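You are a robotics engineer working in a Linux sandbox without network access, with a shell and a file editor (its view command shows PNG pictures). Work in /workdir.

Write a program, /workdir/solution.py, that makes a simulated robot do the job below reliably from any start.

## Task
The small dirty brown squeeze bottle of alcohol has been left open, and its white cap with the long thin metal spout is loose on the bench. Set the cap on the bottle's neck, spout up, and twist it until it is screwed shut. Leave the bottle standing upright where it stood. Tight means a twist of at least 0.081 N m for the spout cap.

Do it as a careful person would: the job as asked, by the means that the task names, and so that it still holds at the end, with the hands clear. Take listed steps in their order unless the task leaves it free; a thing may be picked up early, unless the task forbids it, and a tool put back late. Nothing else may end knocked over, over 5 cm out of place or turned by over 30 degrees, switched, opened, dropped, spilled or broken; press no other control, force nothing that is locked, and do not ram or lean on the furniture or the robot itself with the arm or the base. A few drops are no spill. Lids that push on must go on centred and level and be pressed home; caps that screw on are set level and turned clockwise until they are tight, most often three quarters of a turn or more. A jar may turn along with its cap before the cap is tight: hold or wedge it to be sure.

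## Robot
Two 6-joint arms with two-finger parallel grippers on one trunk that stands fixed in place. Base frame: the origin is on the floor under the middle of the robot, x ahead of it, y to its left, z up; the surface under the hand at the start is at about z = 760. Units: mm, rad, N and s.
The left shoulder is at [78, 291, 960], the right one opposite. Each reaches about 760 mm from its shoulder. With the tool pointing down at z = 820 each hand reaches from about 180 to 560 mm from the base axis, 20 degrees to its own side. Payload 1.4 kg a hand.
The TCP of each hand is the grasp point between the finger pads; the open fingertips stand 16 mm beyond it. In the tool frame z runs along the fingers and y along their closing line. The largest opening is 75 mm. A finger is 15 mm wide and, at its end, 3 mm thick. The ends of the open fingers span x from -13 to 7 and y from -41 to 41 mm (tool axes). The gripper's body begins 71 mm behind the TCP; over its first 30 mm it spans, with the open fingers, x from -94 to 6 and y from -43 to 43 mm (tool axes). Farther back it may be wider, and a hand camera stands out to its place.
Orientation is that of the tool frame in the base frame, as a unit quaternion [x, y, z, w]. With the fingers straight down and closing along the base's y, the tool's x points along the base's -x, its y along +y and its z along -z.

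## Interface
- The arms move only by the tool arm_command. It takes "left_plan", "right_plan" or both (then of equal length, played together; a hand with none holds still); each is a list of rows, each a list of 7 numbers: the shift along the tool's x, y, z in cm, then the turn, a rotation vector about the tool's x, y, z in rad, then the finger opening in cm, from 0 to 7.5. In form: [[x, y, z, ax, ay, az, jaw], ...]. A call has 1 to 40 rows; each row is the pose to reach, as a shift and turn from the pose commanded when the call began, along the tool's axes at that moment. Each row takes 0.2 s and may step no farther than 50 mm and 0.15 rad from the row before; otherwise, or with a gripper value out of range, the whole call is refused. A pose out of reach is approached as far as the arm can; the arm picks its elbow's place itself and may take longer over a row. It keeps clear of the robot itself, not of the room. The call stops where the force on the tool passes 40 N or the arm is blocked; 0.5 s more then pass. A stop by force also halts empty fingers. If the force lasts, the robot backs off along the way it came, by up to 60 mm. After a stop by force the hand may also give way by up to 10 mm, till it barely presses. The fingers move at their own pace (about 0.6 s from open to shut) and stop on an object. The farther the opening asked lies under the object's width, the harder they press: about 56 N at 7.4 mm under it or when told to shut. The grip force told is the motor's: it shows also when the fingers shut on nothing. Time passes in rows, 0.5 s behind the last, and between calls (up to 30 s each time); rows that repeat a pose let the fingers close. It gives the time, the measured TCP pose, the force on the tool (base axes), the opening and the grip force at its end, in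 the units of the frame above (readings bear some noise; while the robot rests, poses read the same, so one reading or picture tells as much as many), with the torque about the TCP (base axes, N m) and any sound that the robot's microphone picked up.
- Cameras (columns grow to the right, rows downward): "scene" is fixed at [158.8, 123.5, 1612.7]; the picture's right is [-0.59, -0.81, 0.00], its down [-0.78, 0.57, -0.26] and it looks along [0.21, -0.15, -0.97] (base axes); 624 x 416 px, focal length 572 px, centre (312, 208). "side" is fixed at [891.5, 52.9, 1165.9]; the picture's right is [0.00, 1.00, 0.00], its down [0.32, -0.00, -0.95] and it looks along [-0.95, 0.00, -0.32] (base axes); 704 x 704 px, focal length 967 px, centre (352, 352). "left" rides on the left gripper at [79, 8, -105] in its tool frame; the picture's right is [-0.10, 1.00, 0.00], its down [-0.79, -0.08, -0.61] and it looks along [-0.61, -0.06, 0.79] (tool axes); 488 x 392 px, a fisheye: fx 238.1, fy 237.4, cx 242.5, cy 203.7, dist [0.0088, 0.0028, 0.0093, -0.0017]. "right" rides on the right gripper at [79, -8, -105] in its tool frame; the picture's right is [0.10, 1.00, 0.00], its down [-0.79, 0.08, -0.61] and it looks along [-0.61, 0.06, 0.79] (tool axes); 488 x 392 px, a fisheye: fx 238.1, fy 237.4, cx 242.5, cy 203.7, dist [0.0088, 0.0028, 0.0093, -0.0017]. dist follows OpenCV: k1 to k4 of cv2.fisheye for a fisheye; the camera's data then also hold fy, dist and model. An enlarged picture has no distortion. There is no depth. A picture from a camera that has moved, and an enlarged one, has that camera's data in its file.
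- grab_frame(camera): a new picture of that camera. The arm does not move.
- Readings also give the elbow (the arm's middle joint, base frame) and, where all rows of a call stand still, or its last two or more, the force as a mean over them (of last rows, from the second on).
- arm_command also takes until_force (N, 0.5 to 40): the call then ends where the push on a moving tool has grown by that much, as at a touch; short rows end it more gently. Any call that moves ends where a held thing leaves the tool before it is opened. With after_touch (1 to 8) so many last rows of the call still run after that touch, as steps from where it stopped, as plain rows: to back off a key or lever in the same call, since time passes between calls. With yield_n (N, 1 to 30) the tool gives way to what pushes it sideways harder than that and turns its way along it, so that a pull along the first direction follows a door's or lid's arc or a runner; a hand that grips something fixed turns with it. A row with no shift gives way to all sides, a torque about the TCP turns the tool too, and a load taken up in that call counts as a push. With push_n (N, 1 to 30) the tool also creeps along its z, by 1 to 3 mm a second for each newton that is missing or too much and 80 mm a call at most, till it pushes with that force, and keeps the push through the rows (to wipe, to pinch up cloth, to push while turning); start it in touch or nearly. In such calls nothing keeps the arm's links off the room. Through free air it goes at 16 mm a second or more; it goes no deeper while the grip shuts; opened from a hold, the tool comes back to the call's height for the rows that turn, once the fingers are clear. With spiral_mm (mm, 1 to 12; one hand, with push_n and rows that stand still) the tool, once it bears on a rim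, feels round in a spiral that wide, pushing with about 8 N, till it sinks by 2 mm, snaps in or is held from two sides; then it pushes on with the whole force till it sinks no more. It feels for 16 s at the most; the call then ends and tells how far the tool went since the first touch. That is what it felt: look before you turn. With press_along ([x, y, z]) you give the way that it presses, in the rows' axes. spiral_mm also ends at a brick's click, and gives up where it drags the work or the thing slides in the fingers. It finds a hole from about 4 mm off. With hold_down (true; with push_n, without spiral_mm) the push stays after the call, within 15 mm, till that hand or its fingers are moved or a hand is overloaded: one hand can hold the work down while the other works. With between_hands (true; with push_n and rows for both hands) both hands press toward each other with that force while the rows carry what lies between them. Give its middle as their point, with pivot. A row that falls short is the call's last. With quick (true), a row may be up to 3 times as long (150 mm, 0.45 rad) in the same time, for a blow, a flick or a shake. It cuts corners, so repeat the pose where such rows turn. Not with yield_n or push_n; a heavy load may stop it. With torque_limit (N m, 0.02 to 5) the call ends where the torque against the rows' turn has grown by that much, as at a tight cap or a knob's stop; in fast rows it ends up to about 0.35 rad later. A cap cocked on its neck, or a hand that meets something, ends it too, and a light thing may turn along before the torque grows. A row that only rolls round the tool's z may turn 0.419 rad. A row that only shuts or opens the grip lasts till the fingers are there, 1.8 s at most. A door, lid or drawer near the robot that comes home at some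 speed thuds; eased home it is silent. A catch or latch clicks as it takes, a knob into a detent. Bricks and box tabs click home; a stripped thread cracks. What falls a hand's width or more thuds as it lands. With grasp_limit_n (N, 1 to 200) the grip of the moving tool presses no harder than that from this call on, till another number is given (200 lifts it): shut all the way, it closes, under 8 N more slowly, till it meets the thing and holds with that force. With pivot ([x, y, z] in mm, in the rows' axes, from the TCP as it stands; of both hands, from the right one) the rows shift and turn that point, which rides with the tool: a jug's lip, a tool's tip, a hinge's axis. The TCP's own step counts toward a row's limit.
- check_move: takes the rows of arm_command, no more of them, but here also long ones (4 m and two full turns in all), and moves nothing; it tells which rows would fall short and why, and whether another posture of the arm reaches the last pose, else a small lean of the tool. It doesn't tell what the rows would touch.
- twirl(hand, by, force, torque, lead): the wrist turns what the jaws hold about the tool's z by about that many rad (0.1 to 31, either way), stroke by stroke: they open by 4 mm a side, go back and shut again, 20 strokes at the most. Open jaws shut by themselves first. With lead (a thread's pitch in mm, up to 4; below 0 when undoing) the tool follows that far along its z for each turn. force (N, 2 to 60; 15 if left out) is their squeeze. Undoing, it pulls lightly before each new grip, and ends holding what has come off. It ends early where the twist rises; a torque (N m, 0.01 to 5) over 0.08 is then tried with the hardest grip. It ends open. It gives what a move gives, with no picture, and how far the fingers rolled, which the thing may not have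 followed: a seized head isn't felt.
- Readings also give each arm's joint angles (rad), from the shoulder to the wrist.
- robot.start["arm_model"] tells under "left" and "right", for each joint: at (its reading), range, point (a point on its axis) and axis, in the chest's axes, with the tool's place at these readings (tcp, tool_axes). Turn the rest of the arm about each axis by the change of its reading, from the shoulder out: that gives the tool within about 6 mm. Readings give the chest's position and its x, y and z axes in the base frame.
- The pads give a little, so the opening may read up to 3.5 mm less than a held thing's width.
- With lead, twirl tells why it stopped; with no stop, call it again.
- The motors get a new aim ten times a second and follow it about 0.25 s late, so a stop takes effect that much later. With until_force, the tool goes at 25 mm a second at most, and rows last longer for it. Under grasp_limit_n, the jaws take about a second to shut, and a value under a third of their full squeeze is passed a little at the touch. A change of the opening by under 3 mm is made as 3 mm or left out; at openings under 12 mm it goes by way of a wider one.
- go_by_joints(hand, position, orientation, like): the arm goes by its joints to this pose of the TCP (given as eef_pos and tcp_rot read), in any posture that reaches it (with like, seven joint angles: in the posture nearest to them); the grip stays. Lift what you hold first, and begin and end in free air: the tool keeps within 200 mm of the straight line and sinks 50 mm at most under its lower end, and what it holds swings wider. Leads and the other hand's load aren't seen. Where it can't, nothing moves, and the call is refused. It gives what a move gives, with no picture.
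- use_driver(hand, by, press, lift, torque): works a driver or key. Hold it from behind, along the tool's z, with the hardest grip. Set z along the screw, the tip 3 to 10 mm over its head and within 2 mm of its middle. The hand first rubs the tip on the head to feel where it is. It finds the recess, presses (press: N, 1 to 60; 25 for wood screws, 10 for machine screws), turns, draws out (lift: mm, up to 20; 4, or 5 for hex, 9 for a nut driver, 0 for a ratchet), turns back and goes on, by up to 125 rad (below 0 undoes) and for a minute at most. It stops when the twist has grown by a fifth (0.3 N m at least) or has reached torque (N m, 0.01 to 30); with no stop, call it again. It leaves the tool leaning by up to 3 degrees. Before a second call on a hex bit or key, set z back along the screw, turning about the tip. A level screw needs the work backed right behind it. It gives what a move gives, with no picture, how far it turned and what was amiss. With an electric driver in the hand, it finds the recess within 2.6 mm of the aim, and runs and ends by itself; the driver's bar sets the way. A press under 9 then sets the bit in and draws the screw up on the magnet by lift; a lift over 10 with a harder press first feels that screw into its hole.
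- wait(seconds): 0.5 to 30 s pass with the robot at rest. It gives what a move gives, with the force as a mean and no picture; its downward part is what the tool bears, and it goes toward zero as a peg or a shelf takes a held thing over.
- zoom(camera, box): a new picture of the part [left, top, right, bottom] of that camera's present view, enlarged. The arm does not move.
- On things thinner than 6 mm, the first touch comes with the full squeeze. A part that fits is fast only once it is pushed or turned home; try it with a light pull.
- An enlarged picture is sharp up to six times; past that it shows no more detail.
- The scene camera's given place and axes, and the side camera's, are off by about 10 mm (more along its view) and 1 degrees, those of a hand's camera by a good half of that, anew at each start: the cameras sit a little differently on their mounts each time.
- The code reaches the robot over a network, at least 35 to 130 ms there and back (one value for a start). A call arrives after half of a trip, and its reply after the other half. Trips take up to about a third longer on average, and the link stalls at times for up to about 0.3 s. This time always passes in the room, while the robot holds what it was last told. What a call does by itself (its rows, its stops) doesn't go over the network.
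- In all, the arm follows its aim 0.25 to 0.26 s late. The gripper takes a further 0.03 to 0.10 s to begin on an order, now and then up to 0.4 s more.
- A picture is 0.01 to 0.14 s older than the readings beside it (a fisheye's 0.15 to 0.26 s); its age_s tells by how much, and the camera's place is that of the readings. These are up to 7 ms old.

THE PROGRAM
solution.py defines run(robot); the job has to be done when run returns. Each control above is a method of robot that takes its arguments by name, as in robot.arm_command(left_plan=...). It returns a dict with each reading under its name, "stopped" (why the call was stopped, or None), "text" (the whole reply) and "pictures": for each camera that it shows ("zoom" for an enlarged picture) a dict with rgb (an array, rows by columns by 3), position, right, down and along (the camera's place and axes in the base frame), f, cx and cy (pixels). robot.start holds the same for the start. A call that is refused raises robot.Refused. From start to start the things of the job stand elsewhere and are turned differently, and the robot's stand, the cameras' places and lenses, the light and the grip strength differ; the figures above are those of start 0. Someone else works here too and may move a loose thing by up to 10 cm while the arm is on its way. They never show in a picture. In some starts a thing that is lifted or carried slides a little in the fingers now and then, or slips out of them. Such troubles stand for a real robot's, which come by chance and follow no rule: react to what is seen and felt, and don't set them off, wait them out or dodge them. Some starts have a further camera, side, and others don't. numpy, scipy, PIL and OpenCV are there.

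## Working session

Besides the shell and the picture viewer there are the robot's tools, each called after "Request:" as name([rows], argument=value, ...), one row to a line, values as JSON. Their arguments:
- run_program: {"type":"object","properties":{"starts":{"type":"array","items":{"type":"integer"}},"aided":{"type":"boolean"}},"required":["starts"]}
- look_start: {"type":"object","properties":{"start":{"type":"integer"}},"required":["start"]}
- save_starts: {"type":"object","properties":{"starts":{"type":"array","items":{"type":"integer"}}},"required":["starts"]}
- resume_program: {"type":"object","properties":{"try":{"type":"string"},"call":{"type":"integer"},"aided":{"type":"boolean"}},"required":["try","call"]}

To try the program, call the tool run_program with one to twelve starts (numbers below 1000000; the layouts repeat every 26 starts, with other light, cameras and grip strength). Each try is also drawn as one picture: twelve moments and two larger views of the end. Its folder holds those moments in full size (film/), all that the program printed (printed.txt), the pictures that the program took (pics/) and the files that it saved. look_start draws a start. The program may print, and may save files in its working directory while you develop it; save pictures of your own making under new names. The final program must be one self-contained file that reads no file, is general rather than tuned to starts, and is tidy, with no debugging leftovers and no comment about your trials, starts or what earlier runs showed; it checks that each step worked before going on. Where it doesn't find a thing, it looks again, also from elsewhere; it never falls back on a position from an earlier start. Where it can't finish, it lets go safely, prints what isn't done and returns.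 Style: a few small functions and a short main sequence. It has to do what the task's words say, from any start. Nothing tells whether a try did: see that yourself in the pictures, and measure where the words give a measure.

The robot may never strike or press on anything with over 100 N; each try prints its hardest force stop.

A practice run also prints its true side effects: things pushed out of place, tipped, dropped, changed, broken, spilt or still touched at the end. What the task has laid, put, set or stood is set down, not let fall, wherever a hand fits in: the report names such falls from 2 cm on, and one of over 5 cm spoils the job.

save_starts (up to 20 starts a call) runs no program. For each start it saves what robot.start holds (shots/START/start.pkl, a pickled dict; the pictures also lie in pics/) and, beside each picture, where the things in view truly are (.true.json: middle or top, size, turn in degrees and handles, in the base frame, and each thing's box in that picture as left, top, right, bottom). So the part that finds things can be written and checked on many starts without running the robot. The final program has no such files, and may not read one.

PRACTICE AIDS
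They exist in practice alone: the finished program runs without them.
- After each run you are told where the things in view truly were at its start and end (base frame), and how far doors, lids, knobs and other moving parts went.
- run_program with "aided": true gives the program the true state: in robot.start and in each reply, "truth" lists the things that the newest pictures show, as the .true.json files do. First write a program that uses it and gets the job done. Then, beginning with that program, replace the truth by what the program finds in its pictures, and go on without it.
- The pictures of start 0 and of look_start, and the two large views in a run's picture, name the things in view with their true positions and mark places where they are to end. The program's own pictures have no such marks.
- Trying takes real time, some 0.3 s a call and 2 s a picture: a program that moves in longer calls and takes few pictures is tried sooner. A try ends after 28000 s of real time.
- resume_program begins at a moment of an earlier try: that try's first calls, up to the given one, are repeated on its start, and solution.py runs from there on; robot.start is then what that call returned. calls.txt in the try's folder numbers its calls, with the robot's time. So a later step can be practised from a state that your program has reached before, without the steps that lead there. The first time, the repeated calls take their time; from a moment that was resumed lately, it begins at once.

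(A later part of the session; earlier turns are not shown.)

Request:
run_program(starts=[30,2084,1049,2096,81,1065,555019,2092], aided=true)

```text
start 30: the program ran to its end; ended at 397 s after 292 calls; force stops 0; side effects: none; picture: runs/066_start30/film.png
truly, at the start (base frame, mm): alcohol squeeze bottle middle [519.0, -34.0, 802.0], turned 1.0 degrees; spout cap middle [410.0, 10.0, 782.0], turned 90.0 degrees; bottle side middle [533.0, -34.0, 797.0], slid to -0.0 (shut 0.0, open 5.0); star screwdriver middle [597.0, 74.0, 822.0], turned 90.0 degrees; flat screwdriver middle [597.0, 98.0, 822.0], turned 90.0 degrees; three-wing screwdriver middle [597.0, 122.0, 822.0], turned 90.0 degrees; screwdriver rack middle [595.0, 85.0, 794.0], turned 90.0 degrees
truly, at the end (base frame, mm): alcohol squeeze bottle middle [518.0, -36.0, 802.0], turned -20.0 degrees; soldering iron middle [605.0, 383.0, 798.0], turned 90.0 degrees; solder reel middle [610.0, -420.0, 774.0], turned 110.0 degrees; iron rest middle [605.0, 410.0, 781.0], turned 90.0 degrees; bit case lid middle [631.0, -315.0, 780.0], turned to -0.0 degrees (shut 0.0, open 110.0); three-wing screwdriver middle [597.0, 122.0, 822.0], turned 90.0 degrees; bit case middle [630.0, -315.0, 769.0], turned 90.0 degrees; flat screwdriver middle [597.0, 98.0, 822.0], turned 90.0 degrees; bottle cap middle [660.0, 215.0, 872.0], turned 30.0 degrees; spout cap middle [518.0, -36.0, 867.0], turned 144.0 degrees; star screwdriver middle [597.0, 74.0, 822.0], turned 90.0 degrees; bottle cap middle [690.0, 295.0, 892.0], turned 30.0 degrees; alcohol refill bottle middle [660.0, 215.0, 817.0], turned 30.0 degrees; screwdriver rack middle [595.0, 85.0, 794.0], turned 90.0 degrees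; bottle side middle [532.0, -40.0, 797.0], slid to -0.0 (shut 0.0, open 5.0); customer phone middle [635.0, -195.0, 764.0], turned 92.0 degrees
truly, parts that move: bottle side slides from 0 (shut) to 5 (open) mm: -0 at the start, -0 to 2.5 on the way, -0 at the end; bit case lid turns from 0 (shut) to 110 (open) degrees: -0 at the start, -0 to -0 on the way, -0 at the end
Done: the cap is screwed tight and the bottle stands where it stood.

start 2084: the program ran to its end; ended at 341 s after 250 calls; force stops 0; side effects: none; picture: runs/066_start2084/film.png
truly, at the start (base frame, mm): alcohol squeeze bottle middle [519.0, -34.0, 802.0], turned 1.0 degrees; spout cap middle [410.0, 10.0, 782.0], turned 90.0 degrees; flat screwdriver middle [597.0, 98.0, 822.0], turned 90.0 degrees; star screwdriver middle [597.0, 74.0, 822.0], turned 90.0 degrees; three-wing screwdriver middle [597.0, 122.0, 822.0], turned 90.0 degrees; screwdriver rack middle [595.0, 85.0, 794.0], turned 90.0 degrees; customer phone middle [632.0, -108.0, 764.0], turned 88.0 degrees; customer phone middle [635.0, -195.0, 764.0], turned 92.0 degrees; replacement battery middle [635.0, -20.0, 762.0], turned 93.0 degrees; bit case lid middle [632.0, -315.0, 780.0], turned to -0.0 degrees (shut 0.0, open 110.0); bottle cap middle [660.0, 215.0, 872.0], turned 30.0 degrees; bit case middle [630.0, -315.0, 769.0], turned 90.0 degrees
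truly, at the end (base frame, mm): alcohol squeeze bottle middle [520.0, -31.0, 802.0], turned -19.0 degrees; solder reel middle [610.0, -420.0, 774.0], turned 110.0 degrees; bit case lid middle [632.0, -315.0, 780.0], turned to -0.0 degrees (shut 0.0, open 110.0); soldering iron middle [605.0, 383.0, 798.0], turned 90.0 degrees; bit case middle [630.0, -315.0, 769.0], turned 90.0 degrees; iron rest middle [605.0, 410.0, 781.0], turned 90.0 degrees; three-wing screwdriver middle [597.0, 122.0, 822.0], turned 90.0 degrees; spout cap middle [520.0, -31.0, 867.0], turned 148.0 degrees; bottle cap middle [660.0, 215.0, 872.0], turned 30.0 degrees; flat screwdriver middle [597.0, 98.0, 822.0], turned 90.0 degrees; customer phone middle [635.0, -195.0, 764.0], turned 92.0 degrees; bottle side middle [533.0, -36.0, 797.0], slid to -0.0 (shut 0.0, open 5.0); bottle cap middle [690.0, 295.0, 892.0], turned 30.0 degrees; star screwdriver middle [597.0, 74.0, 822.0], turned 90.0 degrees; alcohol refill bottle middle [660.0, 215.0, 817.0], turned 30.0 degrees; screwdriver rack middle [595.0, 85.0, 794.0], turned 90.0 degrees
truly, parts that move: bit case lid turns from 0 (shut) to 110 (open) degrees: -0 at the start, -0 to -0 on the way, -0 at the end; bottle side slides from 0 (shut) to 5 (open) mm: -0 at the start, -0 to 1.7 on the way, -0 at the end
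Done: the cap is screwed tight and the bottle stands where it stood.

start 1049: the program ran to its end; ended at 433 s after 304 calls; force stops 0; side effects: none; picture: runs/066_start1049/film.png
truly, at the start (base frame, mm): alcohol squeeze bottle middle [445.0, -101.0, 802.0], turned 179.0 degrees; spout cap middle [360.0, -40.0, 782.0], turned 90.0 degrees; bottle side middle [431.0, -101.0, 797.0], slid to -0.0 (shut 0.0, open 5.0); three-wing screwdriver middle [547.0, 72.0, 822.0], turned 90.0 degrees; flat screwdriver middle [547.0, 48.0, 822.0], turned 90.0 degrees; star screwdriver middle [547.0, 24.0, 822.0], turned 90.0 degrees; screwdriver rack middle [545.0, 35.0, 794.0], turned 90.0 degrees; bottle cap middle [610.0, 165.0, 872.0], turned 30.0 degrees; customer phone middle [585.0, -245.0, 764.0], turned 92.0 degrees; bit case lid middle [581.0, -365.0, 780.0], turned to -0.0 degrees (shut 0.0, open 110.0); customer phone middle [582.0, -158.0, 764.0], turned 88.0 degrees; bit case middle [580.0, -365.0, 769.0], turned 90.0 degrees; alcohol refill bottle middle [610.0, 165.0, 817.0], turned 30.0 degrees; bottle cap middle [640.0, 245.0, 892.0], turned 30.0 degrees; solder reel middle [560.0, -470.0, 774.0], turned 110.0 degrees; replacement battery middle [585.0, -70.0, 762.0], turned 93.0 degrees
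truly, at the end (base frame, mm): alcohol squeeze bottle middle [449.0, -104.0, 802.0], turned 163.0 degrees; spout cap middle [449.0, -104.0, 867.0], turned 157.0 degrees; bottle side middle [435.0, -100.0, 797.0], slid to -0.0 (shut 0.0, open 5.0); soldering iron middle [555.0, 333.0, 798.0], turned 90.0 degrees; iron rest middle [555.0, 360.0, 781.0], turned 90.0 degrees; bit case lid middle [581.0, -365.0, 780.0], turned to -0.0 degrees (shut 0.0, open 110.0); bit case middle [580.0, -365.0, 769.0], turned 90.0 degrees; customer phone middle [585.0, -245.0, 764.0], turned 92.0 degrees; solder reel middle [560.0, -470.0, 774.0], turned 110.0 degrees; soldering iron cord middle [554.0, 542.0, 764.0]; customer phone middle [582.0, -158.0, 764.0], turned 88.0 degrees; bottle cap middle [640.0, 245.0, 892.0], turned 30.0 degrees; bottle cap middle [610.0, 165.0, 872.0], turned 30.0 degrees; three-wing screwdriver middle [547.0, 72.0, 822.0], turned 90.0 degrees; distilled water bottle middle [640.0, 245.0, 827.0], turned 30.0 degrees; soldering dial middle [647.0, 451.0, 844.0], turned to 0.0 degrees (shut 0.0, open 180.0)
truly, parts that move: bottle side slides from 0 (shut) to 5 (open) mm: -0 at the start, -0 to 2.8 on the way, -0 at the end; bit case lid turns from 0 (shut) to 110 (open) degrees: -0 at the start, -0 to -0 on the way, -0 at the end; soldering dial turns from 0 (shut) to 180 (open) degrees: 0 at the start, 0 to 0 on the way, 0 at the end
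Done: the cap is screwed tight and the bottle stands where it stood.

start 2096: the program ran to its end; ended at 429 s after 291 calls; force stops 0; side effects: none; picture: runs/066_start2096/film.png
truly, at the start (base frame, mm): alcohol squeeze bottle middle [445.0, -69.0, 802.0], turned 167.0 degrees; spout cap middle [360.0, -40.0, 782.0], turned 90.0 degrees; bottle side middle [431.0, -66.0, 797.0], slid to -0.0 (shut 0.0, open 5.0); flat screwdriver middle [547.0, 48.0, 822.0], turned 90.0 degrees; three-wing screwdriver middle [547.0, 72.0, 822.0], turned 90.0 degrees; star screwdriver middle [547.0, 24.0, 822.0], turned 90.0 degrees; screwdriver rack middle [545.0, 35.0, 794.0], turned 90.0 degrees; customer phone middle [582.0, -158.0, 764.0], turned 88.0 degrees; customer phone middle [585.0, -245.0, 764.0], turned 92.0 degrees; bottle cap middle [610.0, 165.0, 872.0], turned 30.0 degrees; replacement battery middle [585.0, -70.0, 762.0], turned 93.0 degrees; bit case lid middle [582.0, -365.0, 780.0], turned to -0.0 degrees (shut 0.0, open 110.0); alcohol refill bottle middle [610.0, 165.0, 817.0], turned 30.0 degrees; bit case middle [580.0, -365.0, 769.0], turned 90.0 degrees; bottle cap middle [640.0, 245.0, 892.0], turned 30.0 degrees
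truly, at the end (base frame, mm): alcohol squeeze bottle middle [450.0, -72.0, 802.0], turned 166.0 degrees; soldering iron middle [555.0, 333.0, 798.0], turned 90.0 degrees; spout cap middle [450.0, -72.0, 867.0], turned 173.0 degrees; iron rest middle [555.0, 360.0, 781.0], turned 90.0 degrees; bottle side middle [436.0, -69.0, 797.0], slid to -0.0 (shut 0.0, open 5.0); bit case lid middle [582.0, -365.0, 780.0], turned to -0.0 degrees (shut 0.0, open 110.0); bit case middle [580.0, -365.0, 769.0], turned 90.0 degrees; solder reel middle [560.0, -470.0, 774.0], turned 110.0 degrees; customer phone middle [585.0, -245.0, 764.0], turned 92.0 degrees; bottle cap middle [640.0, 245.0, 892.0], turned 30.0 degrees; bottle cap middle [610.0, 165.0, 872.0], turned 30.0 degrees; soldering dial middle [647.0, 451.0, 844.0], turned to 0.0 degrees (shut 0.0, open 180.0); distilled water bottle middle [640.0, 245.0, 827.0], turned 30.0 degrees; customer phone middle [582.0, -158.0, 764.0], turned 88.0 degrees; three-wing screwdriver middle [547.0, 72.0, 822.0], turned 90.0 degrees; alcohol refill bottle middle [610.0, 165.0, 817.0], turned 30.0 degrees
truly, parts that move: bottle side slides from 0 (shut) to 5 (open) mm: -0 at the start, -0 to 2 on the way, -0 at the end; bit case lid turns from 0 (shut) to 110 (open) degrees: -0 at the start, -0 to -0 on the way, -0 at the end; soldering dial turns from 0 (shut) to 180 (open) degrees: 0 at the start, 0 to 0 on the way, 0 at the end
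Done: the cap is screwed tight and the bottle stands where it stood.

start 81: the program ran to its end; ended at 439 s after 318 calls; force stops 0; side effects: none; picture: runs/066_start81/film.png
truly, at the start (base frame, mm): alcohol squeeze bottle middle [464.0, -64.0, 802.0], turned -161.0 degrees; bottle side middle [451.0, -69.0, 797.0], slid to -0.0 (shut 0.0, open 5.0); spout cap middle [410.0, -40.0, 782.0], turned 90.0 degrees; three-wing screwdriver middle [597.0, 72.0, 822.0], turned 90.0 degrees; flat screwdriver middle [597.0, 48.0, 822.0], turned 90.0 degrees; star screwdriver middle [597.0, 24.0, 822.0], turned 90.0 degrees; screwdriver rack middle [595.0, 35.0, 794.0], turned 90.0 degrees; customer phone middle [632.0, -158.0, 764.0], turned 88.0 degrees; bottle cap middle [660.0, 165.0, 872.0], turned 30.0 degrees; customer phone middle [635.0, -245.0, 764.0], turned 92.0 degrees; replacement battery middle [635.0, -70.0, 762.0], turned 93.0 degrees
truly, at the end (base frame, mm): alcohol squeeze bottle middle [464.0, -66.0, 802.0], turned 163.0 degrees; soldering iron middle [605.0, 333.0, 798.0], turned 90.0 degrees; spout cap middle [464.0, -66.0, 867.0], turned 138.0 degrees; iron rest middle [605.0, 360.0, 781.0], turned 90.0 degrees; bottle side middle [450.0, -62.0, 797.0], slid to -0.0 (shut 0.0, open 5.0); solder reel middle [610.0, -470.0, 774.0], turned 110.0 degrees; bit case lid middle [632.0, -365.0, 780.0], turned to -0.0 degrees (shut 0.0, open 110.0); three-wing screwdriver middle [597.0, 72.0, 822.0], turned 90.0 degrees; bit case middle [630.0, -365.0, 769.0], turned 90.0 degrees; bottle cap middle [660.0, 165.0, 872.0], turned 30.0 degrees; bottle cap middle [690.0, 245.0, 892.0], turned 30.0 degrees; flat screwdriver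 middle [597.0, 48.0, 822.0], turned 90.0 degrees; alcohol refill bottle middle [660.0, 165.0, 817.0], turned 30.0 degrees
truly, parts that move: bottle side slides from 0 (shut) to 5 (open) mm: -0 at the start, -0 to 2.1 on the way, -0 at the end; bit case lid turns from 0 (shut) to 110 (open) degrees: -0 at the start, -0 to -0 on the way, -0 at the end
Done: the cap is screwed tight and the bottle stands where it stood.

start 1065: the program ran to its end; ended at 402 s after 301 calls; force stops 0; side effects: none; picture: runs/066_start1065/film.png
truly, at the start (base frame, mm): alcohol squeeze bottle middle [389.0, -109.0, 802.0], turned 168.0 degrees; bottle side middle [375.0, -106.0, 797.0], slid to -0.0 (shut 0.0, open 5.0); spout cap middle [360.0, -40.0, 782.0], turned 90.0 degrees; three-wing screwdriver middle [547.0, 72.0, 822.0], turned 90.0 degrees; flat screwdriver middle [547.0, 48.0, 822.0], turned 90.0 degrees; star screwdriver middle [547.0, 24.0, 822.0], turned 90.0 degrees; screwdriver rack middle [545.0, 35.0, 794.0], turned 90.0 degrees; bottle cap middle [610.0, 165.0, 872.0], turned 30.0 degrees; customer phone middle [582.0, -158.0, 764.0], turned 88.0 degrees; alcohol refill bottle middle [610.0, 165.0, 817.0], turned 30.0 degrees; customer phone middle [585.0, -245.0, 764.0], turned 92.0 degrees; replacement battery middle [585.0, -70.0, 762.0], turned 93.0 degrees; bottle cap middle [640.0, 245.0, 892.0], turned 30.0 degrees; bit case lid middle [581.0, -365.0, 780.0], turned to -0.0 degrees (shut 0.0, open 110.0); bit case middle [580.0, -365.0, 769.0], turned 90.0 degrees; parts tray middle [640.0, 55.0, 767.0], turned 90.0 degrees
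truly, at the end (base frame, mm): alcohol squeeze bottle middle [390.0, -112.0, 802.0], turned 163.0 degrees; spout cap middle [390.0, -112.0, 867.0], turned 169.0 degrees; bottle side middle [376.0, -108.0, 797.0], slid to -0.0 (shut 0.0, open 5.0); soldering iron middle [555.0, 333.0, 798.0], turned 90.0 degrees; iron rest middle [555.0, 360.0, 781.0], turned 90.0 degrees; bit case lid middle [581.0, -365.0, 780.0], turned to -0.0 degrees (shut 0.0, open 110.0); bit case middle [580.0, -365.0, 769.0], turned 90.0 degrees; solder reel middle [560.0, -470.0, 774.0], turned 110.0 degrees; customer phone middle [585.0, -245.0, 764.0], turned 92.0 degrees; bottle cap middle [610.0, 165.0, 872.0], turned 30.0 degrees; three-wing screwdriver middle [547.0, 72.0, 822.0], turned 90.0 degrees; bottle cap middle [640.0, 245.0, 892.0], turned 30.0 degrees; customer phone middle [582.0, -158.0, 764.0], turned 88.0 degrees; soldering iron cord middle [554.0, 542.0, 764.0]; alcohol refill bottle middle [610.0, 165.0, 817.0], turned 30.0 degrees; flat screwdriver middle [547.0, 48.0, 822.0], turned 90.0 degrees
truly, parts that move: bottle side slides from 0 (shut) to 5 (open) mm: -0 at the start, -0 to 2 on the way, -0 at the end; bit case lid turns from 0 (shut) to 110 (open) degrees: -0 at the start, -0 to -0 on the way, -0 at the end
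Done: the cap is screwed tight and the bottle stands where it stood.

start 555019: the program ran to its end; ended at 329 s after 253 calls; force stops 0; side effects: none; picture: runs/066_start555019/film.png
truly, at the start (base frame, mm): alcohol squeeze bottle middle [448.0, -132.0, 802.0], turned -44.0 degrees; bottle side middle [458.0, -142.0, 797.0], slid to -0.0 (shut 0.0, open 5.0); spout cap middle [410.0, 10.0, 782.0], turned 90.0 degrees; star screwdriver middle [597.0, 74.0, 822.0], turned 90.0 degrees; flat screwdriver middle [597.0, 98.0, 822.0], turned 90.0 degrees; three-wing screwdriver middle [597.0, 122.0, 822.0], turned 90.0 degrees; bit case lid middle [631.0, -315.0, 780.0], turned to -0.0 degrees (shut 0.0, open 110.0); customer phone middle [635.0, -195.0, 764.0], turned 92.0 degrees; bit case middle [630.0, -315.0, 769.0], turned 90.0 degrees; screwdriver rack middle [595.0, 85.0, 794.0], turned 90.0 degrees; customer phone middle [632.0, -108.0, 764.0], turned 88.0 degrees; solder reel middle [610.0, -420.0, 774.0], turned 110.0 degrees; jar lid middle [725.0, -290.0, 832.0], turned 100.0 degrees; replacement battery middle [635.0, -20.0, 762.0], turned 93.0 degrees; bottle cap middle [660.0, 215.0, 872.0], turned 30.0 degrees
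truly, at the end (base frame, mm): alcohol squeeze bottle middle [444.0, -125.0, 802.0], turned -23.0 degrees; spout cap middle [444.0, -125.0, 867.0], turned 178.0 degrees; bottle side middle [457.0, -130.0, 797.0], slid to -0.0 (shut 0.0, open 5.0); soldering iron middle [605.0, 383.0, 798.0], turned 90.0 degrees; iron rest middle [605.0, 410.0, 781.0], turned 90.0 degrees; solder reel middle [610.0, -420.0, 774.0], turned 110.0 degrees; bit case lid middle [631.0, -315.0, 780.0], turned to -0.0 degrees (shut 0.0, open 110.0); three-wing screwdriver middle [597.0, 122.0, 822.0], turned 90.0 degrees; bottle cap middle [660.0, 215.0, 872.0], turned 30.0 degrees; bit case middle [630.0, -315.0, 769.0], turned 90.0 degrees; bottle cap middle [690.0, 295.0, 892.0], turned 30.0 degrees; flat screwdriver middle [597.0, 98.0, 822.0], turned 90.0 degrees; alcohol refill bottle middle [660.0, 215.0, 817.0], turned 30.0 degrees; distilled water bottle middle [690.0, 295.0, 827.0], turned 30.0 degrees; customer phone middle [635.0, -195.0, 764.0], turned 92.0 degrees
truly, parts that move: bottle side slides from 0 (shut) to 5 (open) mm: -0 at the start, -0 to 1.4 on the way, -0 at the end; bit case lid turns from 0 (shut) to 110 (open) degrees: -0 at the start, -0 to -0 on the way, -0 at the end
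Done: the cap is screwed tight and the bottle stands where it stood.

start 2092: the program ran to its end; ended at 425 s after 304 calls; force stops 0; side effects: none; picture: runs/066_start2092/film.png
truly, at the start (base frame, mm): alcohol squeeze bottle middle [418.0, 23.0, 802.0], turned -131.0 degrees; bottle side middle [409.0, 12.0, 797.0], slid to -0.0 (shut 0.0, open 5.0); spout cap middle [360.0, 60.0, 782.0], turned 90.0 degrees; star screwdriver middle [547.0, 124.0, 822.0], turned 90.0 degrees; flat screwdriver middle [547.0, 148.0, 822.0], turned 90.0 degrees; three-wing screwdriver middle [547.0, 172.0, 822.0], turned 90.0 degrees; screwdriver rack middle [545.0, 135.0, 794.0], turned 90.0 degrees; customer phone middle [582.0, -58.0, 764.0], turned 88.0 degrees; customer phone middle [585.0, -145.0, 764.0], turned 92.0 degrees; replacement battery middle [585.0, 30.0, 762.0], turned 93.0 degrees; bottle cap middle [610.0, 265.0, 872.0], turned 30.0 degrees; bit case lid middle [582.0, -265.0, 780.0], turned to -0.0 degrees (shut 0.0, open 110.0); bit case middle [580.0, -265.0, 769.0], turned 90.0 degrees
truly, at the end (base frame, mm): alcohol squeeze bottle middle [420.0, 22.0, 802.0], turned -173.0 degrees; three-wing screwdriver middle [547.0, 172.0, 822.0], turned 90.0 degrees; soldering iron middle [555.0, 433.0, 798.0], turned 90.0 degrees; flat screwdriver middle [547.0, 148.0, 822.0], turned 90.0 degrees; spout cap middle [420.0, 22.0, 867.0], turned 133.0 degrees; bottle cap middle [610.0, 265.0, 872.0], turned 30.0 degrees; iron rest middle [555.0, 460.0, 781.0], turned 90.0 degrees; star screwdriver middle [547.0, 124.0, 822.0], turned 90.0 degrees; bottle side middle [406.0, 20.0, 797.0], slid to -0.0 (shut 0.0, open 5.0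); screwdriver rack middle [545.0, 135.0, 794.0], turned 90.0 degrees; solder reel middle [560.0, -370.0, 774.0], turned 110.0 degrees; alcohol refill bottle middle [610.0, 265.0, 817.0], turned 30.0 degrees; bottle cap middle [640.0, 345.0, 892.0], turned 30.0 degrees; distilled water bottle middle [640.0, 345.0, 827.0], turned 30.0 degrees; bit case lid middle [582.0, -265.0, 780.0], turned to -0.0 degrees (shut 0.0, open 110.0); bit case middle [580.0, -265.0, 769.0], turned 90.0 degrees
truly, parts that move: bottle side slides from 0 (shut) to 5 (open) mm: -0 at the start, -0 to 2.3 on the way, -0 at the end; bit case lid turns from 0 (shut) to 110 (open) degrees: -0 at the start, -0 to -0 on the way, -0 at the end
Done: the cap is screwed tight and the bottle stands where it stood.
```

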